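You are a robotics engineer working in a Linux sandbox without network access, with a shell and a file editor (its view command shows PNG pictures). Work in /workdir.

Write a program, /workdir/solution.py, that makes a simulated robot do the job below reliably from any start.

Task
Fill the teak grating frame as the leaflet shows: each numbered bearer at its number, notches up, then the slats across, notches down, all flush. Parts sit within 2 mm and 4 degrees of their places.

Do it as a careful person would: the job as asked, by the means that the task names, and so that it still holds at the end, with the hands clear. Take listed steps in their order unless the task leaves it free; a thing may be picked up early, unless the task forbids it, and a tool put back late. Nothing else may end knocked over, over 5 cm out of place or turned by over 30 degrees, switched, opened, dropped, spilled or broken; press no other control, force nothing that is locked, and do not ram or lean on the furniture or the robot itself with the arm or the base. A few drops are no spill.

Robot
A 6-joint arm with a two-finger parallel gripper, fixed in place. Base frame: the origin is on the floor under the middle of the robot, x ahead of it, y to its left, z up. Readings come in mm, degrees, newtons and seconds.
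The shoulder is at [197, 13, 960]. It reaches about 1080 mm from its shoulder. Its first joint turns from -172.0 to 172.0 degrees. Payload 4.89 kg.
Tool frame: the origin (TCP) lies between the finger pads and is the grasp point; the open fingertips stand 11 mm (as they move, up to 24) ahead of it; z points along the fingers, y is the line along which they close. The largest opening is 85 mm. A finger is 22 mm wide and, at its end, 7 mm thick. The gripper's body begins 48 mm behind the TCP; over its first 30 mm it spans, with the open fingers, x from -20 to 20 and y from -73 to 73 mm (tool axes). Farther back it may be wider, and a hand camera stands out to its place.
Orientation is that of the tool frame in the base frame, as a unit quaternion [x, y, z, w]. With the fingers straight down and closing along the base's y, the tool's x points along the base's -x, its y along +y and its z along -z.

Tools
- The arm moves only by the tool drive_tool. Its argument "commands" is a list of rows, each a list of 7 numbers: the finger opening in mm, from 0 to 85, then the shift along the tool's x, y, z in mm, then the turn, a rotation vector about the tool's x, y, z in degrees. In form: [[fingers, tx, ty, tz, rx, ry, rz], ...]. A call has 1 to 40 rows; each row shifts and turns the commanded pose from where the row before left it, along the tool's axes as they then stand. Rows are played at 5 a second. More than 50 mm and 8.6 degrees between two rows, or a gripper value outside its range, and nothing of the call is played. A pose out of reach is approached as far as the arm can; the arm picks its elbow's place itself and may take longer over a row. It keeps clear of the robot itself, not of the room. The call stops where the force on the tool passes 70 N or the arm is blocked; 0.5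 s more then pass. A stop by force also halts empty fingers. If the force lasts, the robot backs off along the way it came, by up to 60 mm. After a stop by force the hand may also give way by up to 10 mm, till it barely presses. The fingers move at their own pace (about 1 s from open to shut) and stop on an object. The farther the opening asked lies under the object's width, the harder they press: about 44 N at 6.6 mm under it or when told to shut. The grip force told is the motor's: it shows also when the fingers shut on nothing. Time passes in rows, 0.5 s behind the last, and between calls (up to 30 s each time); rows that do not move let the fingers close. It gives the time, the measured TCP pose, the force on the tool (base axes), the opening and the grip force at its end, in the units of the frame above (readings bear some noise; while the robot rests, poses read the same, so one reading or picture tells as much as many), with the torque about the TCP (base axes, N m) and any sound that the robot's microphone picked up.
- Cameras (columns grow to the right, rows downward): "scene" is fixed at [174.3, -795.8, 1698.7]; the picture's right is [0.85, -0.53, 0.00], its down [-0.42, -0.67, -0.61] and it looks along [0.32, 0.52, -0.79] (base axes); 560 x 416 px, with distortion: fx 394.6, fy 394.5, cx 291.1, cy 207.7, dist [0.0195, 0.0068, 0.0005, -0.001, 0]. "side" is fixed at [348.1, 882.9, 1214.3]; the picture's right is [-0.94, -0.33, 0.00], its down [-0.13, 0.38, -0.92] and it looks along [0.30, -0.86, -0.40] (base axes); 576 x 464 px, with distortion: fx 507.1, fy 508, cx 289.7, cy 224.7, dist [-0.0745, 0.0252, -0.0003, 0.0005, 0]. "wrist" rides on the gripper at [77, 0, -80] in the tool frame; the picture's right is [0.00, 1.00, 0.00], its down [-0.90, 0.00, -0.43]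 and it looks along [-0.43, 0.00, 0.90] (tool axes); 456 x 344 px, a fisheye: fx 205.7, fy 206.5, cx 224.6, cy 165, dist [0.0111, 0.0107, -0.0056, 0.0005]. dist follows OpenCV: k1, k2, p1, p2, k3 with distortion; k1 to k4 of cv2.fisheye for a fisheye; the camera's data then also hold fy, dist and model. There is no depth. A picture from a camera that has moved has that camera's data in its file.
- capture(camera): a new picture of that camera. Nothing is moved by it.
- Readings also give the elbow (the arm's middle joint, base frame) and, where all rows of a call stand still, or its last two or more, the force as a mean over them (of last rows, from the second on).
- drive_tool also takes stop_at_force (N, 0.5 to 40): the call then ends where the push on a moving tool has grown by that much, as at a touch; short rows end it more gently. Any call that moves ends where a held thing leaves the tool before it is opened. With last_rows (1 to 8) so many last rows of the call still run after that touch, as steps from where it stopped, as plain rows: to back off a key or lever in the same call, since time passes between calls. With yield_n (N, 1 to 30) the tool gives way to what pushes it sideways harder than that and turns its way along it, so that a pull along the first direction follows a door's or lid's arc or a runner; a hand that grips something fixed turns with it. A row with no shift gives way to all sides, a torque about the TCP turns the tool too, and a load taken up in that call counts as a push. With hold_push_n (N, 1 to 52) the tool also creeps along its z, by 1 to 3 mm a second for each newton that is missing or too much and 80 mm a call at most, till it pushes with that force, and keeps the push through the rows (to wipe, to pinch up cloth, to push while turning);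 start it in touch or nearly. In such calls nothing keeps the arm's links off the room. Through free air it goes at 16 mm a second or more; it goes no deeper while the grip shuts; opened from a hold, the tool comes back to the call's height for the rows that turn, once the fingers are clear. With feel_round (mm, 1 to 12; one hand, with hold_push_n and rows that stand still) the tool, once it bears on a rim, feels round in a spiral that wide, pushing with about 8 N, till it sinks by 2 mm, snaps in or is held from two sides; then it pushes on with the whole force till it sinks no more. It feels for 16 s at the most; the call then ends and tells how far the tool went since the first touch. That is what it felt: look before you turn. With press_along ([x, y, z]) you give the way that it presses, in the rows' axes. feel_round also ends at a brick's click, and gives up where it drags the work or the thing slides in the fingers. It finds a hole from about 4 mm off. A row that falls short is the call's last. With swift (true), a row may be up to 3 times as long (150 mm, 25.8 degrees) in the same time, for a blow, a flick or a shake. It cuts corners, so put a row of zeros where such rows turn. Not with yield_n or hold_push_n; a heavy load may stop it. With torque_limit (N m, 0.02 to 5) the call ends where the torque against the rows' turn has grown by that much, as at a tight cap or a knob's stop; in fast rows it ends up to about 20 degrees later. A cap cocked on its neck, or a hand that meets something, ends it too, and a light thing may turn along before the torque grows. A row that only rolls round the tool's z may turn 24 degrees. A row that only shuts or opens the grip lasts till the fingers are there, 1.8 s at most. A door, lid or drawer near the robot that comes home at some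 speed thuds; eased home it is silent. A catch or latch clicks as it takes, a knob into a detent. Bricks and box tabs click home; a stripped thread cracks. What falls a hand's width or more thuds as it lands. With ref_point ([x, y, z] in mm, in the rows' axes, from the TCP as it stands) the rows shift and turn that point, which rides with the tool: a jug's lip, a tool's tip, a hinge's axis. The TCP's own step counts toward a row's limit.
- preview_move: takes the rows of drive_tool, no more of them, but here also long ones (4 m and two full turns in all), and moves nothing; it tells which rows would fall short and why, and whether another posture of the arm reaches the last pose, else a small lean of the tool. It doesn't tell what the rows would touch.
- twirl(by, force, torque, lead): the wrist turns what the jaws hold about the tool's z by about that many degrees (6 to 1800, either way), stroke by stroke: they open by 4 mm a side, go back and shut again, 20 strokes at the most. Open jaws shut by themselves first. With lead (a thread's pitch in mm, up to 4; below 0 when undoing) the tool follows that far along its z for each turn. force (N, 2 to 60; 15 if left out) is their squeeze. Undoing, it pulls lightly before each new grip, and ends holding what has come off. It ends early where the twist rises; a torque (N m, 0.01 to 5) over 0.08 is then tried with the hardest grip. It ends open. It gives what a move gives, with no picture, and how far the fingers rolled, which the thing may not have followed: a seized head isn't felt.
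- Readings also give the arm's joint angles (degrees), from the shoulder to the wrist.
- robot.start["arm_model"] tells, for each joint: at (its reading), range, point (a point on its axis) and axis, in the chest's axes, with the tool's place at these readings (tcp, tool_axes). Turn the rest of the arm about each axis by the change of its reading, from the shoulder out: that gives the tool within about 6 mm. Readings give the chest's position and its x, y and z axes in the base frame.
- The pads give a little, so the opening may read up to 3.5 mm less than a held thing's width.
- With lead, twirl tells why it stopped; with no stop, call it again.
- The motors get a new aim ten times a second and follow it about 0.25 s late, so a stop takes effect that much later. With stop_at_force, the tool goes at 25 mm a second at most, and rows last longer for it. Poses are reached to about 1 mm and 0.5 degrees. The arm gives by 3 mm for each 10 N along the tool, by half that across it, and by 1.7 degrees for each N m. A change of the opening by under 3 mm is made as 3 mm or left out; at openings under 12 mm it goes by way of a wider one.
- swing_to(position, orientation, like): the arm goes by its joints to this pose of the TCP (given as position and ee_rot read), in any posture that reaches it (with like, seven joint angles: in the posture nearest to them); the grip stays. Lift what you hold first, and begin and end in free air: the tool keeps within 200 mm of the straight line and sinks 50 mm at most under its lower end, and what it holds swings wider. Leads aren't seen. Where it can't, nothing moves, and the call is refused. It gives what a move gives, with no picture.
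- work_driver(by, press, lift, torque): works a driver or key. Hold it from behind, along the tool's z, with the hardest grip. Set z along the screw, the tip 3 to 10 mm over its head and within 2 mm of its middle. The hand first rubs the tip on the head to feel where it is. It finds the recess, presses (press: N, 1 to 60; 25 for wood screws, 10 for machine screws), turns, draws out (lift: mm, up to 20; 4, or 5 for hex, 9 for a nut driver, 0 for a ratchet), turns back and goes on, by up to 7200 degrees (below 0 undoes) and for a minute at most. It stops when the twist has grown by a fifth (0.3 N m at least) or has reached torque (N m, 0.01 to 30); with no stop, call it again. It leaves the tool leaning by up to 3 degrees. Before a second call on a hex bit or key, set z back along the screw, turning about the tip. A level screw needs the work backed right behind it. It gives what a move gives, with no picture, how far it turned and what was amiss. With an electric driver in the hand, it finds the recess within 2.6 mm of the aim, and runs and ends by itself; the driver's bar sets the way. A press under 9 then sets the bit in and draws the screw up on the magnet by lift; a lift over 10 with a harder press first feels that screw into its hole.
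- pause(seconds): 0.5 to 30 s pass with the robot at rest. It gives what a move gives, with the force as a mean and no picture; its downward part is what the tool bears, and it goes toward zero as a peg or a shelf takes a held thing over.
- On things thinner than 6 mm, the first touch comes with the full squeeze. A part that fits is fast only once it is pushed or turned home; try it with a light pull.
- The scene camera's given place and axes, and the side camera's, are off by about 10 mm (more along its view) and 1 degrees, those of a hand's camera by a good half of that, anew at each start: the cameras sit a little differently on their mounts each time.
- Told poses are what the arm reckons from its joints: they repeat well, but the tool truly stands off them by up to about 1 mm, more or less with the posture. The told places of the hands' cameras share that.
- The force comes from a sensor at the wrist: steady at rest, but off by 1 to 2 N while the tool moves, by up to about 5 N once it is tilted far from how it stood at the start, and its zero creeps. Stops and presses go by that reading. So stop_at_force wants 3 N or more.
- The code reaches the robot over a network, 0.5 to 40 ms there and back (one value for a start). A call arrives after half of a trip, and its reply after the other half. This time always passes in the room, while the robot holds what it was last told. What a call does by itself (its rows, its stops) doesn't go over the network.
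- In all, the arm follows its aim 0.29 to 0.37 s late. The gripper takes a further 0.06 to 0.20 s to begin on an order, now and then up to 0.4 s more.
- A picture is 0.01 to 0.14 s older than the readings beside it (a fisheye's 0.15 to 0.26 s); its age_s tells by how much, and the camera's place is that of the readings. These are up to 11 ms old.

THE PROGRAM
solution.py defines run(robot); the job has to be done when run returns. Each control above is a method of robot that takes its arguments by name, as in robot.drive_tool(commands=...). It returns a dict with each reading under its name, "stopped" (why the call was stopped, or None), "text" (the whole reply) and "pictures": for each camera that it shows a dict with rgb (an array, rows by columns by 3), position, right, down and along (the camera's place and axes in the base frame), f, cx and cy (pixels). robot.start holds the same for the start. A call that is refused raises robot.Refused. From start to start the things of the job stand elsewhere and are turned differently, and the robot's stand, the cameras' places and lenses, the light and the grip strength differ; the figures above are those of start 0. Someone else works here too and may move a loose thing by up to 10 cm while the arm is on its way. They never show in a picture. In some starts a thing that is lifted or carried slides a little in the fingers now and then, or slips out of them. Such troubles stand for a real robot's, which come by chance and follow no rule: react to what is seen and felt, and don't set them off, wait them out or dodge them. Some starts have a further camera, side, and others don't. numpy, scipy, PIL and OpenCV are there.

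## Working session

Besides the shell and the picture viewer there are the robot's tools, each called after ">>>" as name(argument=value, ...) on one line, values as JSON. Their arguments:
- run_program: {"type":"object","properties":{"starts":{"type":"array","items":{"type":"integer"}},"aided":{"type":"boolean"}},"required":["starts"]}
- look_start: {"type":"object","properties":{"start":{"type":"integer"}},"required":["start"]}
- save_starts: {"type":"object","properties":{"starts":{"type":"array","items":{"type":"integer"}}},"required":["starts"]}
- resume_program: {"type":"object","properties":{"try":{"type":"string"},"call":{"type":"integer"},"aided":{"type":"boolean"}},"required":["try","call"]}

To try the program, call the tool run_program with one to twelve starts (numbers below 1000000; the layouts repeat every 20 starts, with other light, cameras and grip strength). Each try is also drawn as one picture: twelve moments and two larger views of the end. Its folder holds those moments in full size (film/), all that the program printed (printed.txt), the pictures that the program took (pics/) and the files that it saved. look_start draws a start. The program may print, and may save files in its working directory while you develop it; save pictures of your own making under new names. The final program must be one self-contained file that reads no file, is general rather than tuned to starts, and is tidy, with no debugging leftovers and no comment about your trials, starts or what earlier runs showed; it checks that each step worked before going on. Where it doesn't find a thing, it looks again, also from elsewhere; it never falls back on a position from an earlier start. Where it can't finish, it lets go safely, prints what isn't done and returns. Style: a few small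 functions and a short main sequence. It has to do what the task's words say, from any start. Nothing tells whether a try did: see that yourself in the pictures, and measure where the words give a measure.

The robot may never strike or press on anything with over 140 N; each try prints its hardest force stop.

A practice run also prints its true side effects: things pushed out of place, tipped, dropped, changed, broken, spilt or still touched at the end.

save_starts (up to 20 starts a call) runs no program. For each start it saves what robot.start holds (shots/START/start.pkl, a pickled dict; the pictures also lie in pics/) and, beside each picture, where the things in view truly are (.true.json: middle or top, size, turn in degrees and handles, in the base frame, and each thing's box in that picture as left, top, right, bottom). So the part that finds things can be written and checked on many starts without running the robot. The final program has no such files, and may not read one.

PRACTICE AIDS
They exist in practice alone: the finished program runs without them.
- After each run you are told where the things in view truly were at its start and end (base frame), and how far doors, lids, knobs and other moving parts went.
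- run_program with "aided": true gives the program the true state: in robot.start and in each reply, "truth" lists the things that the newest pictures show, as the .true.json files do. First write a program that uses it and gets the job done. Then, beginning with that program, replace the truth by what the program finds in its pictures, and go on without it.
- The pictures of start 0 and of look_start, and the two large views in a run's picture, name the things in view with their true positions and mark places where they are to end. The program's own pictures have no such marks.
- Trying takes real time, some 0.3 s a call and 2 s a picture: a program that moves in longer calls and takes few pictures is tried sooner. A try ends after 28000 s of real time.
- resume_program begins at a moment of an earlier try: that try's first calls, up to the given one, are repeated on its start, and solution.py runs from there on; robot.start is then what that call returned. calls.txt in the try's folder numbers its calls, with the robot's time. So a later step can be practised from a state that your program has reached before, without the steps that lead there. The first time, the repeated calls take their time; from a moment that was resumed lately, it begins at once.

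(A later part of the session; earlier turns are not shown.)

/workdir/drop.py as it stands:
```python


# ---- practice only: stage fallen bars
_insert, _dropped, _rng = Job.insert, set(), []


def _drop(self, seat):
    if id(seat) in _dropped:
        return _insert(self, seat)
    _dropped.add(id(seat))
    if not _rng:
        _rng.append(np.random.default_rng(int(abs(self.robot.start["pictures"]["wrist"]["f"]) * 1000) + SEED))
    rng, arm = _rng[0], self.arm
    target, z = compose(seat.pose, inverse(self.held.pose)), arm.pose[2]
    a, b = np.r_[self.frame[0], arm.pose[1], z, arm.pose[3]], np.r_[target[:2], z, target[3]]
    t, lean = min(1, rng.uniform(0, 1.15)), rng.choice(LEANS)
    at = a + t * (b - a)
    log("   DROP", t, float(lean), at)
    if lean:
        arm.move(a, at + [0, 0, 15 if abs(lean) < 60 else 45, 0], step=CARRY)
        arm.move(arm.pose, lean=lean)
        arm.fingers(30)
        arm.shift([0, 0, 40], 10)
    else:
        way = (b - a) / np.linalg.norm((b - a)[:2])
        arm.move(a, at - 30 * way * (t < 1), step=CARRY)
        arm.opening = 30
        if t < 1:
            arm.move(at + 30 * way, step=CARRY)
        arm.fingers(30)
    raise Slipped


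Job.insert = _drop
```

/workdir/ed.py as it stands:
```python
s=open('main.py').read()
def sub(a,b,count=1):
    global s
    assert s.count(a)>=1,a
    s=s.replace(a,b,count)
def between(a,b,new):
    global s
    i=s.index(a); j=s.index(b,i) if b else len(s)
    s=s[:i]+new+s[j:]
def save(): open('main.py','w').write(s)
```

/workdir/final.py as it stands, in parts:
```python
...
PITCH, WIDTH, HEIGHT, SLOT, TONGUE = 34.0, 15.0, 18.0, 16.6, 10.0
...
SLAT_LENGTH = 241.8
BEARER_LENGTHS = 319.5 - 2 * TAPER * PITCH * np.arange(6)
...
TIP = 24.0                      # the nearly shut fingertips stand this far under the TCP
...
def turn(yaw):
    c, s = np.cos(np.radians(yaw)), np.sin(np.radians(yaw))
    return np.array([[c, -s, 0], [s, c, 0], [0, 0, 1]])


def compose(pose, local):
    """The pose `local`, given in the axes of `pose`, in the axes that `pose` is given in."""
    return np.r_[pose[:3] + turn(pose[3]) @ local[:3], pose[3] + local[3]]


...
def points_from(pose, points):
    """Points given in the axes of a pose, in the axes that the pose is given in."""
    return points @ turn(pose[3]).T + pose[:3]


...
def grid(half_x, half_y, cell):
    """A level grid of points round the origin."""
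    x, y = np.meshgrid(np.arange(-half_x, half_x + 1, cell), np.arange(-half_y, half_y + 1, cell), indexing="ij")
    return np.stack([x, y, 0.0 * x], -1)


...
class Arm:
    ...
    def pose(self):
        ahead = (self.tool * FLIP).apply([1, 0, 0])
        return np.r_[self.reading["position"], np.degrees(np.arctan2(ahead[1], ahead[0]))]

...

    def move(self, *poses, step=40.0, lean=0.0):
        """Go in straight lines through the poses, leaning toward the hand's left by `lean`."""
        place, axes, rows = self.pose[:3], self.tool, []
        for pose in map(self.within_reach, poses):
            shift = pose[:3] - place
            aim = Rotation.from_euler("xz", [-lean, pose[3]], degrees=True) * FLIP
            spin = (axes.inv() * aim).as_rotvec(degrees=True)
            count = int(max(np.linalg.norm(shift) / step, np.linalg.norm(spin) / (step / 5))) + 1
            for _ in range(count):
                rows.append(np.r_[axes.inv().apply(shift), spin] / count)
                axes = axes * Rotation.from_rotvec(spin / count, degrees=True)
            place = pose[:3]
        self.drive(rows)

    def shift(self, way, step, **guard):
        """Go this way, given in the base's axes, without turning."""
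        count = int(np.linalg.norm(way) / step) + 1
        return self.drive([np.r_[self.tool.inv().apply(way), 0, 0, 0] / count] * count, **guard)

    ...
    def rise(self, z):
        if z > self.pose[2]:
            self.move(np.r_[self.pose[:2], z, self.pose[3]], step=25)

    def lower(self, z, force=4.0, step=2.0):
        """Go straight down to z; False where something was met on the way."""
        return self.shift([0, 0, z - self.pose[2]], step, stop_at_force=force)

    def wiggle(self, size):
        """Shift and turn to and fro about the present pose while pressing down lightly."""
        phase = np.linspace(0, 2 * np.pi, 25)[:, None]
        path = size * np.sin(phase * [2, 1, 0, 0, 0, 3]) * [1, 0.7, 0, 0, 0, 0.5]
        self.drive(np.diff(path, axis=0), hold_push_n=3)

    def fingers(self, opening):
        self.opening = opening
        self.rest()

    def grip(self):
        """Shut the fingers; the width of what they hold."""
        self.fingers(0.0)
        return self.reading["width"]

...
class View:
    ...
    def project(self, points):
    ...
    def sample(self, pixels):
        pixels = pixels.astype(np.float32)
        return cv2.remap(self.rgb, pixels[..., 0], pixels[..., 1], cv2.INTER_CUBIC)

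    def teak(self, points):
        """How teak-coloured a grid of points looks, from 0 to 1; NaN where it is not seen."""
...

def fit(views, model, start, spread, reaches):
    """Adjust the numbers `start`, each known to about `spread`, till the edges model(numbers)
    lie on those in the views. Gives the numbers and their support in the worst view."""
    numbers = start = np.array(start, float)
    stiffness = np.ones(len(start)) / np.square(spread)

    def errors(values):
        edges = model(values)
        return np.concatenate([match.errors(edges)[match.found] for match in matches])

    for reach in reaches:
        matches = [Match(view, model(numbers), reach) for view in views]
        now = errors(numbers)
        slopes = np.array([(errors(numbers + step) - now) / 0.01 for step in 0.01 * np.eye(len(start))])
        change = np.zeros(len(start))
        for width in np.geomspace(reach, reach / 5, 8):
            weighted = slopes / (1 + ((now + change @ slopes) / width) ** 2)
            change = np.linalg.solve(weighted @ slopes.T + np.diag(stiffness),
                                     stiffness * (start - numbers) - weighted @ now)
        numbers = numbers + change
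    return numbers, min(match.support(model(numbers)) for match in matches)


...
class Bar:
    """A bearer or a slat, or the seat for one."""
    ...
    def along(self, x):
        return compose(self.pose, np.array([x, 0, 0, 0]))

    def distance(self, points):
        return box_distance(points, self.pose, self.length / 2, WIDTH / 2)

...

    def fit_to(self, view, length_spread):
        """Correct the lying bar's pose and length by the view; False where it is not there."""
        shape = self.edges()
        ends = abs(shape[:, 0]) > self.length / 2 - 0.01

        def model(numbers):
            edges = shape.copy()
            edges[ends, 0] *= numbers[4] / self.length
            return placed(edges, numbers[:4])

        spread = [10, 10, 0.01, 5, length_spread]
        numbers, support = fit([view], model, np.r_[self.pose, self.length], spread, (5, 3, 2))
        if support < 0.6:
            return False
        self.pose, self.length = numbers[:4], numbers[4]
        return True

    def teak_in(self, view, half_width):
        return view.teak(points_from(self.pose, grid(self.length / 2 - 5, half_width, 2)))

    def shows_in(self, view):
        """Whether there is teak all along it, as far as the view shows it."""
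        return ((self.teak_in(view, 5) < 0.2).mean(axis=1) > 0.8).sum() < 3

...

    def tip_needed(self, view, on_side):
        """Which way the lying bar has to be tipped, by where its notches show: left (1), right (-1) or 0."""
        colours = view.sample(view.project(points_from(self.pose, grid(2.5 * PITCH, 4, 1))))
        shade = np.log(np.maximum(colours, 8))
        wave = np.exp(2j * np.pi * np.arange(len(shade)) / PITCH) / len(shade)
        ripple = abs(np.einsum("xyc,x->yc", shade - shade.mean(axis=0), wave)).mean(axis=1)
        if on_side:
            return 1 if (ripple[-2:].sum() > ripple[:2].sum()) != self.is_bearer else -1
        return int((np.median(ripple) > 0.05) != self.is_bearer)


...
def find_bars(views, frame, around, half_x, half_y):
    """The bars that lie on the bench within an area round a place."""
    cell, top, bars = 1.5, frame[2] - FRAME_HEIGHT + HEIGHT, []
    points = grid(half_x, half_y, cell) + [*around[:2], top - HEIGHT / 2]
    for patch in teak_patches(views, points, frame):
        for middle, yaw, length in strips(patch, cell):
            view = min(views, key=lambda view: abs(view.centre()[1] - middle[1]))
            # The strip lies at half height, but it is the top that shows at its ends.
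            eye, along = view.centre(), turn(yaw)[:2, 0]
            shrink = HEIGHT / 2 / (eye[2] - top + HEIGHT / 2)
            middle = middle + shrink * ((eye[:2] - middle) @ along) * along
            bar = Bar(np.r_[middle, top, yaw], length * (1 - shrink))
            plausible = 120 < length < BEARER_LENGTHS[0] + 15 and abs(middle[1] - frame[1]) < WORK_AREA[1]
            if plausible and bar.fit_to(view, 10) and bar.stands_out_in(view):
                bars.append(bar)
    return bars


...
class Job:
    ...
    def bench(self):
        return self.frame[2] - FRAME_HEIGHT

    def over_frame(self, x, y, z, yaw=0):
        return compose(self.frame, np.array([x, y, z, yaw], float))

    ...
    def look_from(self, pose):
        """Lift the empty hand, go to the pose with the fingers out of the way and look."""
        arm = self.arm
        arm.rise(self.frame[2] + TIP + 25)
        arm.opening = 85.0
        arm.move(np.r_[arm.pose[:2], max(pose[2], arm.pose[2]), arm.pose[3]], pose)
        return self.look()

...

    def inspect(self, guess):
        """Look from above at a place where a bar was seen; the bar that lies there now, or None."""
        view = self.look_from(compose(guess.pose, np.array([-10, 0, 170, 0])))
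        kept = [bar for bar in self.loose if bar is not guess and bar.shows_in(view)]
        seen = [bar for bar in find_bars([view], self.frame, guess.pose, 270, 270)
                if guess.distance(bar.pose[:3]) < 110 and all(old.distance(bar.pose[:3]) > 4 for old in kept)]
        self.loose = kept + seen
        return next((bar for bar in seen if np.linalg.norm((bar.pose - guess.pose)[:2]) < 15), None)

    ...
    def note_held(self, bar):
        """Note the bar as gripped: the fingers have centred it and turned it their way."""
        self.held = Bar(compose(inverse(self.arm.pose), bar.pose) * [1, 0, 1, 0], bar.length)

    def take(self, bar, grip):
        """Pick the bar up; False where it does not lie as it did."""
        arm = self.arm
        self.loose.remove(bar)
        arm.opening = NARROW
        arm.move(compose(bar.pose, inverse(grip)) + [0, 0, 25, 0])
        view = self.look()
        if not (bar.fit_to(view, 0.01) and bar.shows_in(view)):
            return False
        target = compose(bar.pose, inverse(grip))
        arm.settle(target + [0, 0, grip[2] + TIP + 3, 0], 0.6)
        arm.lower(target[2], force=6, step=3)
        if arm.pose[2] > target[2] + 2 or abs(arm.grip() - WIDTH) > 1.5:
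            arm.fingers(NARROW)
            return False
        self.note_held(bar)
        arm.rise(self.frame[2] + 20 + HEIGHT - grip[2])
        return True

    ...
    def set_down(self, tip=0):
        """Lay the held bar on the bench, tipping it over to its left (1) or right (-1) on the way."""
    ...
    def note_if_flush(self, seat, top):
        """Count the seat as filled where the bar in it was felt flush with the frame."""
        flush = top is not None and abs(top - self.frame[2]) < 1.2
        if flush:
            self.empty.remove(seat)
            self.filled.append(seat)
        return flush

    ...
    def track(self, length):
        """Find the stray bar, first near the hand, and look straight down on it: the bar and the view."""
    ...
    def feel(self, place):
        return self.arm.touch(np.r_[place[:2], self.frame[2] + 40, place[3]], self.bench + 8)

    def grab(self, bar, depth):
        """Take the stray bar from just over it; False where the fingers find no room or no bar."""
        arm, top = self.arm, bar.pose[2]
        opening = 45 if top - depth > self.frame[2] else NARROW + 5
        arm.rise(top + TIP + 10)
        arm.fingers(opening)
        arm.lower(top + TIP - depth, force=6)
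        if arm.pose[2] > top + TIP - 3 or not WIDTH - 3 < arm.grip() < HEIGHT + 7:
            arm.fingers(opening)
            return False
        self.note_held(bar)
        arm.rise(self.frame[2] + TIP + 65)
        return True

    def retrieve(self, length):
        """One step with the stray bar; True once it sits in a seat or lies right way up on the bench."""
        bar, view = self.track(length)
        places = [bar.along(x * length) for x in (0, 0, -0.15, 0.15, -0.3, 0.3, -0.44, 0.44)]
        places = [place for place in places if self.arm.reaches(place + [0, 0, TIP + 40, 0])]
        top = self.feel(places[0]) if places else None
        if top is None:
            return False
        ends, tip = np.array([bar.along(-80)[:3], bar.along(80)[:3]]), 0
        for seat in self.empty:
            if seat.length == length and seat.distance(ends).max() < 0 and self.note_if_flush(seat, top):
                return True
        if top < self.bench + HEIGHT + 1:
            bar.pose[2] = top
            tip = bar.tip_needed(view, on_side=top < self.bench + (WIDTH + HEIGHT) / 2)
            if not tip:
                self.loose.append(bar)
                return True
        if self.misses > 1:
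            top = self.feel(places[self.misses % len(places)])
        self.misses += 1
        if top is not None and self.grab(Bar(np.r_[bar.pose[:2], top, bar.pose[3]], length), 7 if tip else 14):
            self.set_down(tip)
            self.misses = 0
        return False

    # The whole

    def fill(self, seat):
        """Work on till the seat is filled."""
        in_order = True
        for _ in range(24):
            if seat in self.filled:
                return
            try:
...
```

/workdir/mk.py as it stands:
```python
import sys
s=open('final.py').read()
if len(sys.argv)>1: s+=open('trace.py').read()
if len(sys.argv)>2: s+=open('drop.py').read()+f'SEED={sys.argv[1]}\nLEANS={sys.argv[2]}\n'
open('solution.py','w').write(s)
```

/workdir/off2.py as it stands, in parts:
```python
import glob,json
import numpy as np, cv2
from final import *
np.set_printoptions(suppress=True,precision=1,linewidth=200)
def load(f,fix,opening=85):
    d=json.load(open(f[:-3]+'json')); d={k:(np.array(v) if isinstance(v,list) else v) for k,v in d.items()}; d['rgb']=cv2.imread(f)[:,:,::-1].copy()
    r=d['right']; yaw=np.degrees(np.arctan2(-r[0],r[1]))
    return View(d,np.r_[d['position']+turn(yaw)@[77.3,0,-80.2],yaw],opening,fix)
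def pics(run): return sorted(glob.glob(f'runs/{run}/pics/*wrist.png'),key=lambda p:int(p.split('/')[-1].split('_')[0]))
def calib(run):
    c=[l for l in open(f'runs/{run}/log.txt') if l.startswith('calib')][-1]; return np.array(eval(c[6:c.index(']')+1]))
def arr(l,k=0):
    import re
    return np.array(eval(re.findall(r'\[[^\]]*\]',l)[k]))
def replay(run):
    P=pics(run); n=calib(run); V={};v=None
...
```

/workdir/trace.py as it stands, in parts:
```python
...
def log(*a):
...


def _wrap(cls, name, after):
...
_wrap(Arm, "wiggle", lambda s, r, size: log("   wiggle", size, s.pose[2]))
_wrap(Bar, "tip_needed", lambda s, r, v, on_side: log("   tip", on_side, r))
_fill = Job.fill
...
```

```bash
cd /workdir; grep -n -B3 -A7 "STOP\|LOST" runs/017_start1*/log.txt runs/015_start14/log.txt | grep -v "view\|settle\|shows\|stray" | cut -c6-190 | head -60; grep -n -B2 -A7 "STOP" runs/024_start6/log.txt | head -12 | cut -c1-170
cat > t9.py <<'EOF'
from off2 import *
import final
def ripple(b,view):
    colours = view.sample(view.project(points_from(b.pose, grid(2.5 * PITCH, 4, 1))))
    shade = np.log(np.maximum(colours, 8))
    wave = np.exp(2j * np.pi * np.arange(len(shade)) / PITCH) / len(shade)
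    return np.median(abs(np.einsum("xyc,x->yc", shade - shade.mean(axis=0), wave)).mean(axis=1)*100)
oldfit=final.fit
runs=[r.split('/')[1] for r in sorted(glob.glob('runs/0*')) if r[5:8] in ('015','017','020','024','027')]
NOM=np.r_[SLAT_LENGTH,BEARER_LENGTHS]
for run in runs:
    n,V=replay(run); out={}
    for reaches in (5,3,2),(2,1.5):
        final.fit=lambda v,m,s,sp,r: oldfit(v,m,s,sp,reaches)
        R=[]
        for k,v in V.items():
            ins=[l for l in v.lines if l.startswith('   inspect')]
            if not ins: continue
            g=arr(ins[0])
            for b in find_bars([v],n[:4],g,270,270):
                if np.linalg.norm((b.pose-g)[:2])<15: R.append((b.is_bearer,ripple(b,v),b.length-NOM[np.argmin(abs(NOM-b.length))]))
        R=np.array(R); B=R[:,0]>0
        out[reaches]=f'n {len(R)} len {R[:,2].min():.1f}..{R[:,2].max():.1f}'
    print(run,out,'bearer min %.1f slat max %.1f'%(R[B,1].min(),R[~B,1].max() if (~B).any() else 0),flush=True)
EOF
python3 t9.py
```

```text
017_start10/log.txt-68-   grip 14.8 [17.44, -0.0, -8.9, 0.0]
017_start10/log.txt:69:   STOP stopped in row 3: the held thing left the tool; the commanded pose is now the measured one [642.1, 333.8, 814.3, -0.69]
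017_start10/log.txt-70-RETRY False 86.3

017_start10/log.txt-361-   grip 14.8 [26.6, 0.0, -18.4, 0.0]
017_start10/log.txt:362:   STOP stopped in row 11: the held thing left the tool; the commanded pose is now the measured one [635.0, -180.0, 824.6, 0.11]
017_start10/log.txt-363-RETRY False 552.6

017_start12/log.txt-289-   grip 14.8 [26.6, -0.0, -18.5, -0.0]
017_start12/log.txt:290:   STOP stopped in row 3: the held thing left the tool; the commanded pose is now the measured one [581.7, -407.7, 824.0, -0.92]
017_start12/log.txt-291-RETRY False 444.7
426-   settle 0 [0.47, -0.33, -0.8, -0.04]
427-   grip 14.9 [17.43, 0.0, -9.5, 0.0]
428:   STOP stopped in row 3: the held thing left the tool; the commanded pose is now the measured one [616.6, 184.9, 813.9, 0.34]
429-RETRY False 959.0
430-view 81 [615.1, 185.4, 1006.5, 0.34] 84.7
431-   stray 0.83 [622.6, 184.9, 766.5, 1.0]
432-view 82 [622.6, 184.4, 926.2, 0.8] 84.7
433-   stray 0.83 [628.6, 186.4, 766.5, 1.0]
434-view 83 [628.5, 187.1, 886.8, 1.26] 84.7
435-   stray 0.81 [618.1, 186.4, 766.5, 1.0]
--
729-   touch [674.7, -120.3, 773.1, -0.23] [-0.9, -0.4, 4.9]
015_start10 {(5, 3, 2): 'n 14 len -2.4..0.5', (2, 1.5): 'n 14 len -2.4..0.5'} bearer min 14.7 slat max 0.5
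015_start12 {(5, 3, 2): 'n 15 len -3.8..0.5', (2, 1.5): 'n 15 len -3.6..0.5'} bearer min 13.1 slat max 3.8
015_start13 {(5, 3, 2): 'n 13 len -2.1..4.0', (2, 1.5): 'n 13 len -2.1..0.5'} bearer min 15.6 slat max 0.5
015_start14 {(5, 3, 2): 'n 20 len -1.3..2.2', (2, 1.5): 'n 19 len -1.2..0.5'} bearer min 16.3 slat max 0.6
015_start15 {(5, 3, 2): 'n 14 len -1.3..0.8', (2, 1.5): 'n 14 len -1.3..0.8'} bearer min 12.0 slat max 0.7
015_start16 {(5, 3, 2): 'n 15 len -2.0..0.4', (2, 1.5): 'n 15 len -2.1..0.4'} bearer min 14.1 slat max 0.6
015_start17 {(5, 3, 2): 'n 15 len -1.8..7.3', (2, 1.5): 'n 14 len -1.8..-0.1'} bearer min 12.0 slat max 0.8
015_start18 {(5, 3, 2): 'n 13 len -2.7..0.3', (2, 1.5): 'n 13 len -2.1..0.3'} bearer min 14.8 slat max 0.7
017_start10 {(5, 3, 2): 'n 15 len -2.4..0.6', (2, 1.5): 'n 15 len -2.4..0.6'} bearer min 14.6 slat max 0.5
017_start12 {(5, 3, 2): 'n 15 len -1.7..0.9', (2, 1.5): 'n 15 len -1.7..0.9'} bearer min 12.2 slat max 0.7
020_start13 {(5, 3, 2): 'n 27 len -2.4..0.5', (2, 1.5): 'n 27 len -2.4..0.4'} bearer min 15.5 slat max 0.6
020_start18 {(5, 3, 2): 'n 25 len -1.9..0.5', (2, 1.5): 'n 25 len -1.9..0.5'} bearer min 14.6 slat max 0.9
024_start19 {(5, 3, 2): 'n 26 len -2.1..0.4', (2, 1.5): 'n 26 len -2.2..0.3'} bearer min 15.1 slat max 0.8
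024_start6 {(5, 3, 2): 'n 20 len -3.1..0.9', (2, 1.5): 'n 20 len -3.1..1.0'} bearer min 15.9 slat max 0.5
027_start11 {(5, 3, 2): 'n 23 len -1.1..1.2', (2, 1.5): 'n 23 len -1.1..1.2'} bearer min 13.0 slat max 0.9
027_start4 {(5, 3, 2): 'n 28 len -3.2..0.9', (2, 1.5): 'n 27 len -3.1..0.9'} bearer min 14.0 slat max 0.8
```

```bash
cd /workdir; sed -i "s/main.py/final.py/g" ed.py; python3 - <<'EOF'
from ed import *
sub('''    def move(self, *poses, step=40.0, lean=0.0):
        """Go in straight lines through the poses, leaning toward the hand's left by `lean`."""''',
'''    def move(self, *poses, step=40.0, lean=0.0, recline=0.0):
        """Go in straight lines through the poses, the hand leaning to its left and reclining backward."""''')
sub('''Rotation.from_euler("xz", [-lean, pose[3]], degrees=True)''','''Rotation.from_euler("xyz", [-lean, -recline, pose[3]], degrees=True)''')
sub('''    def fit_to(self, view, length_spread):''','''    def fit_to(self, view, length_spread, reaches):''')
sub('''spread, (5, 3, 2))
        if support < 0.6:''','''spread, reaches)
        if support < 0.6:''')
sub("bar.fit_to(view, 10) and","bar.fit_to(view, 10, (2, 1.5)) and")
sub("bar.fit_to(view, 0.01) and","bar.fit_to(view, 0.01, (5, 3, 2)) and")
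sub("def tip_needed(self, view, on_side):","def tip_needed(self, view, on_side=False):")
sub("np.median(ripple) > 0.05","np.median(ripple) > 0.06")
between('''    def inspect(self, guess):''','''        self.loose = kept + seen''','''    def inspect(self, guess):
        """Look from above at a place where a bar was seen; the bar that lies there right way up, or None."""
        view = self.look_from(compose(guess.pose, np.array([-10, 0, 170, 0])))
        kept = [bar for bar in self.loose if bar is not guess and bar.shows_in(view)]
        seen = [bar for bar in find_bars([view], self.frame, guess.pose, 270, 270)
                if guess.distance(bar.pose[:3]) < 110 and not bar.tip_needed(view)
                and all(old.distance(bar.pose[:3]) > 4 for old in kept)]
''')
sub('''    def wiggle(self, size):''','''    def pull(self):
        """Lift what was just gripped a little; False where it holds fast."""
        return self.shift([0, 0, 20], 2.5, stop_at_force=20)

    def wiggle(self, size):''')
sub('''not WIDTH - 3 < arm.grip() < HEIGHT + 7:
            arm.fingers(opening)
            return False
        self.note_held(bar)
        arm.rise(self.frame[2] + TIP + 65)
        return True
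''','''not WIDTH - 3 < arm.grip() < HEIGHT + 7:
            arm.fingers(opening)
            return False
        self.note_held(bar)
        if not arm.pull():
            arm.fingers(opening)
            return False
        arm.rise(self.frame[2] + TIP + 65)
        return True

    def pry(self, seat):
        """Pinch a slat that is stuck aslant with the fingers' corners, between two bearers, and lay it on top."""
        arm = self.arm
        arm.rise(seat.pose[2] + TIP + 20)
        arm.opening = 33.0
        arm.move(seat.along(-7) + [0, 0, TIP + 20, 0], recline=30)
        arm.lower(seat.pose[2] + TIP - 8)
        if arm.grip() > WIDTH - 3 and arm.pull():
            arm.shift(turn(seat.pose[3]) @ [PITCH / 2, 0, 0], 5)
            arm.lower(seat.pose[2] + TIP)
        arm.fingers(33.0)
        arm.shift([0, 0, 25], 10)
''')
save()
EOF
grep -n "slat 12" -A0 runs/027_start11/log.txt; awk '$2>1810 && $2<1850' runs/027_start11/calls.txt | tr '\n' ';'
cat > exp.py <<'EOF'


def run(robot):
    job = Job.__new__(Job)
    arm = Arm.__new__(Arm); arm.robot, arm.reading, arm.opening = robot, robot.start, 30.0
    arm.base = np.array([60., 0, 960])
    job.robot, job.arm, job.mounts, job.misses = robot, arm, [], 0
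    n = np.array(CAL); job.frame, job.fix = n[:4], n[4:]
    job.loose, job.empty, job.filled = [], [], []
    seat = Bar(job.over_frame(0, ROW, 0), SLAT_LENGTH)
    job.look_from(seat.pose + [0, 0, 120, 0])
    print("top", job.feel(seat.pose) - n[2])
    try:
        job.pry(seat)
    except Slipped: print("slipped")
    job.look_from(seat.pose + [0, 0, 120, 0])
    print("top", job.feel(seat.pose) - n[2])
    job.look_from(seat.pose + [0, 0, 120, 0])
EOF
(cat final.py trace.py exp.py; echo "CAL=[651.83, -49.16, 766.5, 0.05, 0.05, 0.51, 0.21, 6.92, 0.48, 3.22]; ROW=-68") > solution.py
```

```text
488:slat 12 1810.8
954 1810.8 s drive_tool;955 1812.0 s drive_tool;956 1815.7 s drive_tool;957 1816.8 s drive_tool;958 1816.8 s capture;959 1818.5 s drive_tool;960 1819.5 s drive_tool;961 1819.5 s capture;962 1820.8 s drive_tool;963 1822.1 s drive_tool;964 1823.3 s drive_tool;965 1824.6 s drive_tool;966 1826.2 s drive_tool;967 1827.7 s drive_tool;968 1829.0 s drive_tool;969 1833.6 s drive_tool;970 1835.9 s drive_tool;971 1837.1 s drive_tool;972 1839.0 s drive_tool;973 1841.4 s drive_tool;974 1842.5 s drive_tool;975 1842.5 s capture;976 1847.2 s drive_tool;977 1848.2 s drive_tool;978 1848.2 s capture;
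```

>>> resume_program(try="024_start6", call=801)

```text
start 6: the program ran to its end; ended at 1548 s after 25 calls; force stops 0; side effects: none; picture: runs/028_start6/film.png
truly, at the start (base frame, mm): grating bearer middle [647.0, 273.0, 749.0], turned 1.0 degrees; grating bearer middle [681.0, 423.0, 749.0], turned -179.0 degrees; grating bearer middle [629.0, 184.0, 749.0], turned -4.0 degrees; grating bearer middle [711.0, 314.0, 749.0], turned -179.0 degrees; grating bearer middle [667.0, 227.0, 749.0], turned -1.0 degrees; grating bearer middle [637.0, 356.0, 749.0], turned -1.0 degrees; grating slat middle [657.0, -282.0, 749.0], turned -3.0 degrees; grating slat middle [602.0, -327.0, 749.0], turned -1.0 degrees; grating slat middle [642.0, -373.0, 749.0], turned -3.0 degrees; grating slat middle [657.0, -414.0, 749.0], turned 0.0 degrees; grating slat middle [595.0, -453.0, 749.0], turned 3.0 degrees; grating slat middle [650.0, -490.0, 749.0], turned 0.0 degrees; grating slat middle [630.0, -623.0, 749.0], turned -47.0 degrees
truly, at the end (base frame, mm): grating bearer middle [567.0, -50.0, 758.0], turned 90.0 degrees; grating bearer middle [601.0, -50.0, 758.0], turned -90.0 degrees; grating bearer middle [635.0, -50.0, 758.0], turned 90.0 degrees; grating bearer middle [669.0, -50.0, 758.0], turned -90.0 degrees; grating bearer middle [703.0, -50.0, 758.0], turned 90.0 degrees; grating bearer middle [737.0, -50.0, 758.0], turned 90.0 degrees; grating slat middle [652.0, 52.0, 758.0], turned 0.0 degrees; grating slat middle [652.0, 18.0, 758.0], turned 0.0 degrees; grating slat middle [652.0, -16.0, 758.0], turned 0.0 degrees; grating slat middle [669.0, -118.0, 772.0], turned 0.0 degrees; grating slat middle [595.0,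 -453.0, 749.0], turned 3.0 degrees; grating slat middle [650.0, -490.0, 749.0], turned 0.0 degrees; grating slat middle [630.0, -623.0, 749.0], turned -47.0 degrees; leaflet middle [969.0, -130.0, 873.0], turned -87.0 degrees
top 7.2000000000000455
top 13.200000000000045
```

```bash
cd /workdir; python3 - <<'EOF'
from ed import *
between('''    def retrieve(self, length):''','''    # The whole''','''    def seat_under(self, bar):
        """The empty seat of its own size along which the bar lies, or None."""
        ends = np.array([bar.along(-60)[:3], bar.along(60)[:3]])
        return next((seat for seat in self.empty if seat.length == bar.length and seat.distance(ends).max() < 3), None)

    def relay(self, bar, places, tip):
        """Try to lay the stray bar on the free bench, gripping it elsewhere after repeated misses."""
        if self.misses > 1:
            top = self.feel(places[self.misses % len(places)])
            if top is not None:
                bar.pose[2] = top
        self.misses += 1
        if self.grab(bar, 7 if tip else 14):
            self.set_down(tip)
            self.misses = 0

    def retrieve(self, length):
        """One step with the stray bar; True once it sits in a seat or lies right way up on the bench."""
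        bar, view = self.track(length)
        places = [bar.along(x * length) for x in (0, 0, -0.15, 0.15, -0.3, 0.3, -0.44, 0.44)]
        places = [place for place in places if self.arm.reaches(place + [0, 0, TIP + 40, 0])]
        top = self.feel(places[0]) if places else None
        if top is None:
            return False
        bar.pose[2], seat = top, self.seat_under(bar)
        if seat and self.note_if_flush(seat, top):
            return True
        on_bench = top < self.bench + HEIGHT + 1
        tip = bar.tip_needed(view, on_side=top < self.bench + (WIDTH + HEIGHT) / 2) if on_bench else 0
        if on_bench and not tip:
            self.loose.append(bar)
            return True
        if seat and not seat.is_bearer and self.misses and top < self.frame[2] + 10:
            self.misses = 0
            self.pry(seat)
        else:
            self.relay(bar, places, tip)
        return False

''')
sub('''            top = self.feel(places[self.misses % len(places)])
            if top is not None:
                bar.pose[2] = top
        self.misses += 1
        if self.grab(bar, 7 if tip else 14):
''','''            top = self.feel(places[self.misses % len(places)])
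        self.misses += 1
        if top is not None and self.grab(Bar(np.r_[bar.pose[:2], top, bar.pose[3]], bar.length), 7 if tip else 14):
''')
sub('''        if self.misses > 1:
            top = self.feel(places[self.misses % len(places)])
        self.misses += 1
''','''        top = self.feel(places[self.misses % len(places)]) if self.misses > 1 else bar.pose[2]
        self.misses += 1
''')
sub("def relay(","def lay_out("); sub("self.relay(","self.lay_out(")
sub("def lay_out(","def move_to_bench("); sub("self.lay_out(bar","self.move_to_bench(bar")
save()
EOF
sed -i 's/lambda s, r, v, on_side: log/lambda s, r, v, on_side=None: on_side is None or log/' trace.py
cat >> trace.py <<'EOF'
_wrap(Job, "pry", lambda s, r, seat: log("   pry", seat))
_wrap(Arm, "pull", lambda s, r: log("   pull", r))
EOF
cat > st.py <<'EOF'
import sys,glob
for f in sorted(sum([glob.glob(f'runs/{a}*/log.txt') for a in sys.argv[1:]],[])):
    out=[]
    for l in open(f):
        w=l.split()
        if l.startswith(('bearer','slat')): out.append(' '+l[0]+w[1]+':')
        elif w[0]=='loose' and not l.startswith('loose') : pass
        elif w[0]=='wiggle': out.append('w')
        elif w[0]=='insert': out.append('in' if w[1]=='True' else 'NOIN')
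        elif w[0]=='take' and 'False' in l: out.append('NOTAKE')
        elif w[0]=='inspect' and 'None' in l: out.append('?')
        elif w[0]=='set': out.append('down' if w[-1]=='0' else 'tip')
        elif w[0]=='grab': out.append('g' if w[-1]=='True' else 'NOGRAB')
        elif w[0]=='pull' and w[1]=='False': out.append('FAST')
        elif w[0]=='pry': out.append('PRY')
        elif w[0]=='DROP': out.append('D')
        elif w[0]=='!' and w[1] in ('take','insert','grab','set_down','pry'): out.append('!'+w[1])
        elif w[0]=='press' and w[-1]=='False': out.append('(%s)'%w[1])
        elif w[0] in('RETRIEVE','SEAT'): out.append('|')
    print(f.split('/')[1],''.join(out))
EOF
awk 'length>120' final.py; python3 mk.py 11 '[0,0,0,55,-55]'; python3 -c "import solution"
```

```text
(no output)
```

>>> run_program(starts=[11,4,6])

```text
start 11: the program ran to its end; ended at 2348 s after 1226 calls; force stops 0; side effects: none; picture: runs/029_start11/film.png
truly, at the start (base frame, mm): grating bearer middle [729.0, 321.0, 749.0], turned -179.0 degrees; grating bearer middle [621.0, 502.0, 749.0], turned 15.0 degrees; grating bearer middle [668.0, 225.0, 749.0], turned 0.0 degrees; grating bearer middle [666.0, 367.0, 749.0], turned 0.0 degrees; grating bearer middle [686.0, 271.0, 749.0], turned 1.0 degrees; grating bearer middle [619.0, 411.0, 749.0], turned 6.0 degrees; grating slat middle [806.0, -230.0, 749.0], turned 175.0 degrees; grating slat middle [669.0, -278.0, 749.0], turned 1.0 degrees; grating slat middle [623.0, -320.0, 749.0], turned -1.0 degrees; grating slat middle [604.0, -354.0, 749.0], turned 180.0 degrees; grating slat middle [670.0, -400.0, 749.0], turned 4.0 degrees; grating slat middle [647.0, -455.0, 749.0], turned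 -4.0 degrees; grating slat middle [630.0, -504.0, 749.0], turned 176.0 degrees
truly, at the end (base frame, mm): grating bearer middle [567.0, 0.0, 758.0], turned -90.0 degrees; grating bearer middle [601.0, 0.0, 758.0], turned 90.0 degrees; grating bearer middle [635.0, -1.0, 758.0], turned 90.0 degrees; grating bearer middle [669.0, 0.0, 758.0], turned 90.0 degrees; grating bearer middle [703.0, 0.0, 758.0], turned 90.0 degrees; grating bearer middle [737.0, 0.0, 758.0], turned 90.0 degrees; grating slat middle [652.0, 101.0, 758.0], turned 180.0 degrees; grating slat middle [652.0, 67.0, 758.0], turned 0.0 degrees; grating slat middle [652.0, 34.0, 758.0], turned 0.0 degrees; grating slat middle [652.0, 0.0, 758.0], turned 180.0 degrees; grating slat middle [652.0, -34.0, 758.0], turned 0.0 degrees; grating slat middle [652.0, -68.0, 758.0], turned 0.0 degrees; grating slat middle [652.0, -102.0, 758.0], turned -180.0 degrees; leaflet middle [1047.0, 2.0, 873.0], turned -92.0 degrees

start 4: the program ran to its end; ended at 2587 s after 1319 calls; force stops 0; side effects: none; picture: runs/029_start4/film.png
truly, at the start (base frame, mm): grating bearer middle [789.0, 367.0, 749.0], turned 0.0 degrees; grating bearer middle [748.0, 574.0, 749.0], turned 162.0 degrees; grating bearer middle [722.0, 273.0, 749.0], turned 2.0 degrees; grating bearer middle [731.0, 418.0, 749.0], turned 3.0 degrees; grating bearer middle [735.0, 322.0, 749.0], turned 0.0 degrees; grating bearer middle [645.0, 468.0, 749.0], turned -4.0 degrees; grating slat middle [704.0, -176.0, 749.0], turned 7.0 degrees; grating slat middle [649.0, -230.0, 749.0], turned 0.0 degrees; grating slat middle [703.0, -270.0, 749.0], turned 1.0 degrees; grating slat middle [703.0, -307.0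, 749.0], turned 2.0 degrees; grating slat middle [670.0, -354.0, 749.0], turned 2.0 degrees; grating slat middle [645.0, -403.0, 749.0], turned 2.0 degrees; grating slat middle [673.0, -480.0, 749.0], turned 1.0 degrees
truly, at the end (base frame, mm): grating bearer middle [617.0, 50.0, 758.0], turned 90.0 degrees; grating bearer middle [651.0, 50.0, 758.0], turned -90.0 degrees; grating bearer middle [685.0, 50.0, 758.0], turned 90.0 degrees; grating bearer middle [719.0, 50.0, 758.0], turned 90.0 degrees; grating bearer middle [753.0, 50.0, 758.0], turned 90.0 degrees; grating bearer middle [787.0, 50.0, 758.0], turned 90.0 degrees; grating slat middle [702.0, 152.0, 758.0], turned 0.0 degrees; grating slat middle [702.0, 118.0, 758.0], turned 0.0 degrees; grating slat middle [702.0, 84.0, 758.0], turned 0.0 degrees; grating slat middle [702.0, 50.0, 758.0], turned 0.0 degrees; grating slat middle [702.0, 16.0, 758.0], turned 0.0 degrees; grating slat middle [702.0, -18.0, 758.0], turned 0.0 degrees; grating slat middle [702.0, -52.0, 758.0], turned 0.0 degrees; leaflet middle [1071.0, 32.0, 873.0], turned -74.0 degrees

start 6: the program ran to its end; ended at 2273 s after 1208 calls; force stops 0; side effects: none; picture: runs/029_start6/film.png
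truly, at the start (base frame, mm): grating bearer middle [647.0, 273.0, 749.0], turned 1.0 degrees; grating bearer middle [681.0, 423.0, 749.0], turned -179.0 degrees; grating bearer middle [629.0, 184.0, 749.0], turned -4.0 degrees; grating bearer middle [711.0, 314.0, 749.0], turned -179.0 degrees; grating bearer middle [667.0, 227.0, 749.0], turned -1.0 degrees; grating bearer middle [637.0, 356.0, 749.0], turned -1.0 degrees; grating slat middle [657.0, -282.0, 749.0], turned -3.0 degrees; grating slat middle [602.0, -327.0, 749.0], turned -1.0 degrees; grating slat middle [642.0, -373.0, 749.0], turned -3.0 degrees; grating slat middle [657.0, -414.0, 749.0], turned 0.0 degrees; grating slat middle [595.0, -453.0, 749.0], turned 3.0 degrees; grating slat middle [650.0, -490.0, 749.0], turned 0.0 degrees; grating slat middle [630.0, -623.0, 749.0], turned -47.0 degrees
truly, at the end (base frame, mm): grating bearer middle [567.0, -50.0, 758.0], turned 90.0 degrees; grating bearer middle [601.0, -50.0, 758.0], turned -90.0 degrees; grating bearer middle [635.0, -50.0, 758.0], turned 90.0 degrees; grating bearer middle [669.0, -50.0, 758.0], turned -90.0 degrees; grating bearer middle [703.0, -50.0, 758.0], turned 90.0 degrees; grating bearer middle [737.0, -50.0, 758.0], turned 90.0 degrees; grating slat middle [652.0, 52.0, 758.0], turned 0.0 degrees; grating slat middle [652.0, 18.0, 758.0], turned 0.0 degrees; grating slat middle [652.0, -16.0, 758.0], turned 0.0 degrees; grating slat middle [652.0, -50.0, 758.0], turned 0.0 degrees; grating slat middle [652.0, -84.0, 758.0], turned 0.0 degrees; grating slat middle [652.0, -118.0, 758.0], turned 0.0 degrees; grating slat middle [652.0, -152.0, 758.0], turned 0.0 degrees; leaflet middle [969.0, -130.0, 873.0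], turned -87.0 degrees
```

```bash
cd /workdir; python3 st.py 029
```

```text
029_start11  b1:Dgdown||wwin| b2:Dgdown|gtip|!grabgtip||wwin| b3:Dgdown||win| b4:Dgdown|gtip||win| b5:Dgdown||win| b6:Dgdown||!take|win| s7:Dgdown||win| s8:Dgdown||in| s9:Dgtip||win| s10:D(7.3)NOGRAB|(6.5)PRY|(15.0)gdown||win| s11:Dgdown||win| s12:D(7.4)!grab(6.9)PRY|(15.1)gdown||in| s13:Dgtip||wwin|
029_start4  b1:Dgdown||wwin| b2:?Dgdown|NOGRAB|NOGRAB|NOGRAB|NOGRAB|NOGRAB|NOGRAB|gtip||wwin| b3:Dgdown||wwwin| b4:Dgdown|gtip||wwin| b5:Dgdown||in| b6:?Dgdown||win| s7:Dgdown||win| s8:Dgdown||in| s9:Dgtip|gtip||in| s10:D| s11:Dgdown||in| s12:D(13.5)gdown|gtip|gtip||in| s13:Dgtip||win|
029_start6  b1:Dgdown||win| b2:Dgdown|gtip||win| b3:Dgdown||win| b4:!take|Dgdown|gtip|gtip||win| b5:Dgdown||win| b6:Dgdown|gtip||win| s7:Dgdown||win| s8:Dgdown||win| s9:Dg!set_downgtip|gtip||win| s10:D| s11:Dgdown||in| s12:D(7.1)NOGRAB|(6.9)PRY|(13.7)gdown||in| s13:Dgtip||in|
```

```bash
cd /workdir; awk '/^bearer 2/{p=1} /^bearer 3/{p=0} p' runs/029_start4/log.txt | grep -v "RETRIEVE" | cut -c1-130 | awk '!/^view/ || (++c%3==0)' | head -48
```

```text
bearer 2 230.9
view 30 [701.6, 308.7, 1056.7, 0.0] 85.2
view 33 [701.2, -510.7, 1056.2, 0.11] 85.2
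loose [643.56, 466.54, 757.4, -3.86] 266.83
loose [643.45, -403.96, 757.4, 2.3] 241.35
loose [647.33, -231.43, 757.4, -0.32] 242.5
loose [667.97, -355.84, 757.4, 1.87] 240.99
loose [671.25, -481.48, 757.4, 1.05] 241.19
loose [720.22, 271.21, 757.4, 1.79] 297.97
loose [700.65, -308.84, 757.4, 2.15] 241.54
loose [701.16, -271.66, 757.4, 0.94] 241.36
loose [702.13, -177.88, 757.4, 7.03] 242.63
loose [729.15, 416.56, 757.4, 3.43] 287.49
loose [733.2, 320.81, 757.4, -0.1] 278.06
loose [745.93, 571.46, 757.4, -17.7] 308.81
   inspect [745.93, 571.46, 757.4, -17.7] 308.81 -> None 10
   inspect [720.22, 271.21, 757.4, 1.79] 297.97 -> [720.7, 271.8, 757.4, 1.8, 298.4] 11
view 36 [719.3, 416.3, 926.6, 3.32] 85.2
   inspect [729.15, 416.56, 757.4, 3.43] 287.49 -> [729.4, 416.9, 757.4, 3.4, 287.0] 11
   inspect [733.24, 321.05, 757.4, 0.01] 277.44 -> [733.3, 320.9, 757.4, -0.1, 276.6] 11
view 39 [761.3, 458.6, 1056.7, 0.11] 85.2
view 42 [760.0, -360.8, 1057.3, -0.34] 85.2
loose [643.22, 466.49, 757.4, -3.49] 268.67
loose [645.25, -403.74, 757.4, 2.32] 237.71
loose [649.43, -231.29, 757.4, -0.27] 241.0
loose [668.78, -355.84, 757.4, 1.82] 240.62
loose [671.25, -481.75, 757.4, 0.87] 241.67
loose [720.87, 271.38, 757.4, 1.87] 299.0
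loose [701.56, -271.52, 757.4, 0.96] 241.31
loose [701.16, -308.97, 757.4, 2.17] 240.69
loose [702.04, -177.93, 757.4, 7.46] 242.2
loose [729.4, 416.24, 757.4, 3.35] 287.8
loose [733.11, 320.48, 757.4, 0.04] 277.47
loose [745.76, 571.87, 757.4, -17.64] 308.04
   inspect [745.76, 571.87, 757.4, -17.64] 308.04 -> [746.5, 572.4, 757.4, -17.6, 307.5] 11
   plan [746.5, 572.4, 757.4, -17.6, 309.3] [17.0, 0.0, -9.0, 0.0]
view 45 [729.8, 578.7, 791.3, -17.61] 23.6
   grip 14.8 [729.6, 578.0, 766.3, -17.49] [-0.6, 1.0, 0.8]
   take [747.0, 573.0, 757.4, -17.6, 309.3] True 14.8
   DROP 0.66 55.0 [667.53, 219.54, 813.2, 52.93]
   ! seat_bar Slipped()
view 48 [709.5, 320.3, 885.8, -0.0] 84.8
   track [703.2, 218.2, 766.4, 58.0, 309.3]
   touch [703.2, 218.2, 806.4, 58.0] 784.0
   grip 14.8 [703.1, 217.6, 793.2, 57.9] [-0.1, 0.5, 1.6]
   pull True
   grab [703.2, 218.2, 784.0, 58.0, 309.3] 14 True
   set down [700.4, 311.0, 783.3, 0.11] 0
```

```bash
cd /workdir; cat > t10.py <<'EOF'
from off2 import *
import final
runs=[r.split('/')[1] for r in sorted(glob.glob('runs/0*')) if r[5:8] in ('015','017','020','024','027','029')]
R=[]
for run in runs:
    n,V=replay(run)
    L=find_bars([V[k] for k in range(11,17)],n[:4],n[:4],480,800); L=[b for b in L if b.length>230]
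    first={}
    for k,v in V.items():
        ins=[l for l in v.lines if l.startswith('   inspect')]
        if ins: first.setdefault(arr(ins[0])[1]>n[1],(v,arr(ins[0])))
    for side,(v,g) in first.items():
        for b in L:
            if (b.pose[1]>n[1])==side:
                R.append((b.is_bearer,Bar(g,300).distance(b.pose[:3]),((b.teak_in(v,5)<0.2).mean(axis=1)>0.8).sum()))
R=np.array(R)
for kind in 1,0:
    for lo,hi in (-10,30),(30,70),(70,110),(110,150),(150,200),(200,400):
        m=(R[:,0]==kind)&(R[:,1]>=lo)&(R[:,1]<hi); print(kind,lo,hi,m.sum(),np.sort(R[m,2])[::-1][:8])
n,V=replay('029_start4')
oldfit=final.fit
def spy(*a):
    r=oldfit(*a); print('    start',np.array(a[2]),'->',r[0],round(r[1],2)); return r
final.fit=spy
for k in 34,44:
    print(k,V[k].hand); B=find_bars([V[k]],n[:4],np.array([746,571,757,0]),270,270); print([(b.pose,b.tip_needed(V[k])) for b in B])
EOF
python3 t10.py
```

```text
1 -10 30 28 [0. 0. 0. 0. 0. 0. 0. 0.]
1 30 70 32 [0. 0. 0. 0. 0. 0. 0. 0.]
1 70 110 34 [0. 0. 0. 0. 0. 0. 0. 0.]
1 110 150 8 [0. 0. 0. 0. 0. 0. 0. 0.]
1 150 200 9 [0. 0. 0. 0. 0. 0. 0. 0.]
1 200 400 3 [0. 0. 0.]
0 -10 30 20 [0. 0. 0. 0. 0. 0. 0. 0.]
0 30 70 19 [0. 0. 0. 0. 0. 0. 0. 0.]
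0 70 110 21 [0. 0. 0. 0. 0. 0. 0. 0.]
0 110 150 17 [0. 0. 0. 0. 0. 0. 0. 0.]
0 150 200 20 [0. 0. 0. 0. 0. 0. 0. 0.]
0 200 400 36 [0. 0. 0. 0. 0. 0. 0. 0.]
34 [735.9 572.6 926.5 -17.7]
    start [644.1 467.3 757.4  -4.  265.7] -> [644.  467.1 757.4  -3.6 266. ] 0.98
    start [677.4 416.6 757.4   3.  180.3] -> [676.3 413.9 757.4   3.5 180.9] 0.81
    start [667.5 324.5 757.4   3.  142.6] -> [666.2 325.6 757.4   4.4 143.2] 0.53
    start [691.5 589.7 757.4 -18.  192.1] -> [692.9 589.2 757.4 -17.7 194.8] 0.95
[(array([644. , 467.1, 757.4,  -3.6]), 0), (array([676.3, 413.9, 757.4,   3.5]), 0), (array([692.9, 589.2, 757.4, -17.7]), 1)]
44 [739.1 573.9 920.2 -17.6]
    start [643.7 468.5 757.4  -4.  264.1] -> [644.3 466.7 757.4  -3.6 266.7] 0.93
    start [676.3 416.7 757.4   4.  180.4] -> [676.3 414.  757.4   3.5 180.4] 0.79
    start [667.1 327.5 757.4   0.  138.9] -> [664.7 330.7 757.4   0.2 138.3] 0.8
    start [745.9 572.6 757.4 -18.  306.8] -> [746.5 572.5 757.4 -17.6 307.5] 0.97
[(array([644.3, 466.7, 757.4,  -3.6]), 0), (array([676.3, 414. , 757.4,   3.5]), 0), (array([664.7, 330.7, 757.4,   0.2]), 1), (array([746.5, 572.5, 757.4, -17.6]), 0)]
```

```bash
cd /workdir; cat > t11.py <<'EOF'
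from off2 import *
n,V=replay('029_start4')
L=[Bar(arr(l),float(l.split()[-1])) for l in V[43].lines if l.startswith('loose')]
ims=[]
for k in 34,44:
    v=V[k]; print(k,[(round(b.pose[1]),int(((b.teak_in(v,5)<0.2).mean(axis=1)>0.8).sum())) for b in L])
    pts=grid(257,200,1)+[730,440,748.4]
    t=v.teak(pts); im=np.dstack([np.nan_to_num(t)*255]*3); im[np.isnan(t)]=(120,0,0)
    a=cv2.resize(v.lens['rgb'][:,:,::-1],None,fx=1.5,fy=1.5)
    ims.append(np.hstack([a[:515],im.astype(np.uint8)]))
cv2.imwrite('v/j.png',np.vstack(ims))
EOF
python3 t11.py
```

```text
34 [(466, 0), (-404, 0), (-231, 0), (-356, 0), (-482, 0), (271, 0), (-272, 0), (-309, 0), (-178, 0), (416, 0), (320, 9), (572, 0)]
44 [(466, 0), (-404, 0), (-231, 0), (-356, 0), (-482, 0), (271, 0), (-272, 0), (-309, 0), (-178, 0), (416, 0), (320, 18), (572, 0)]
```

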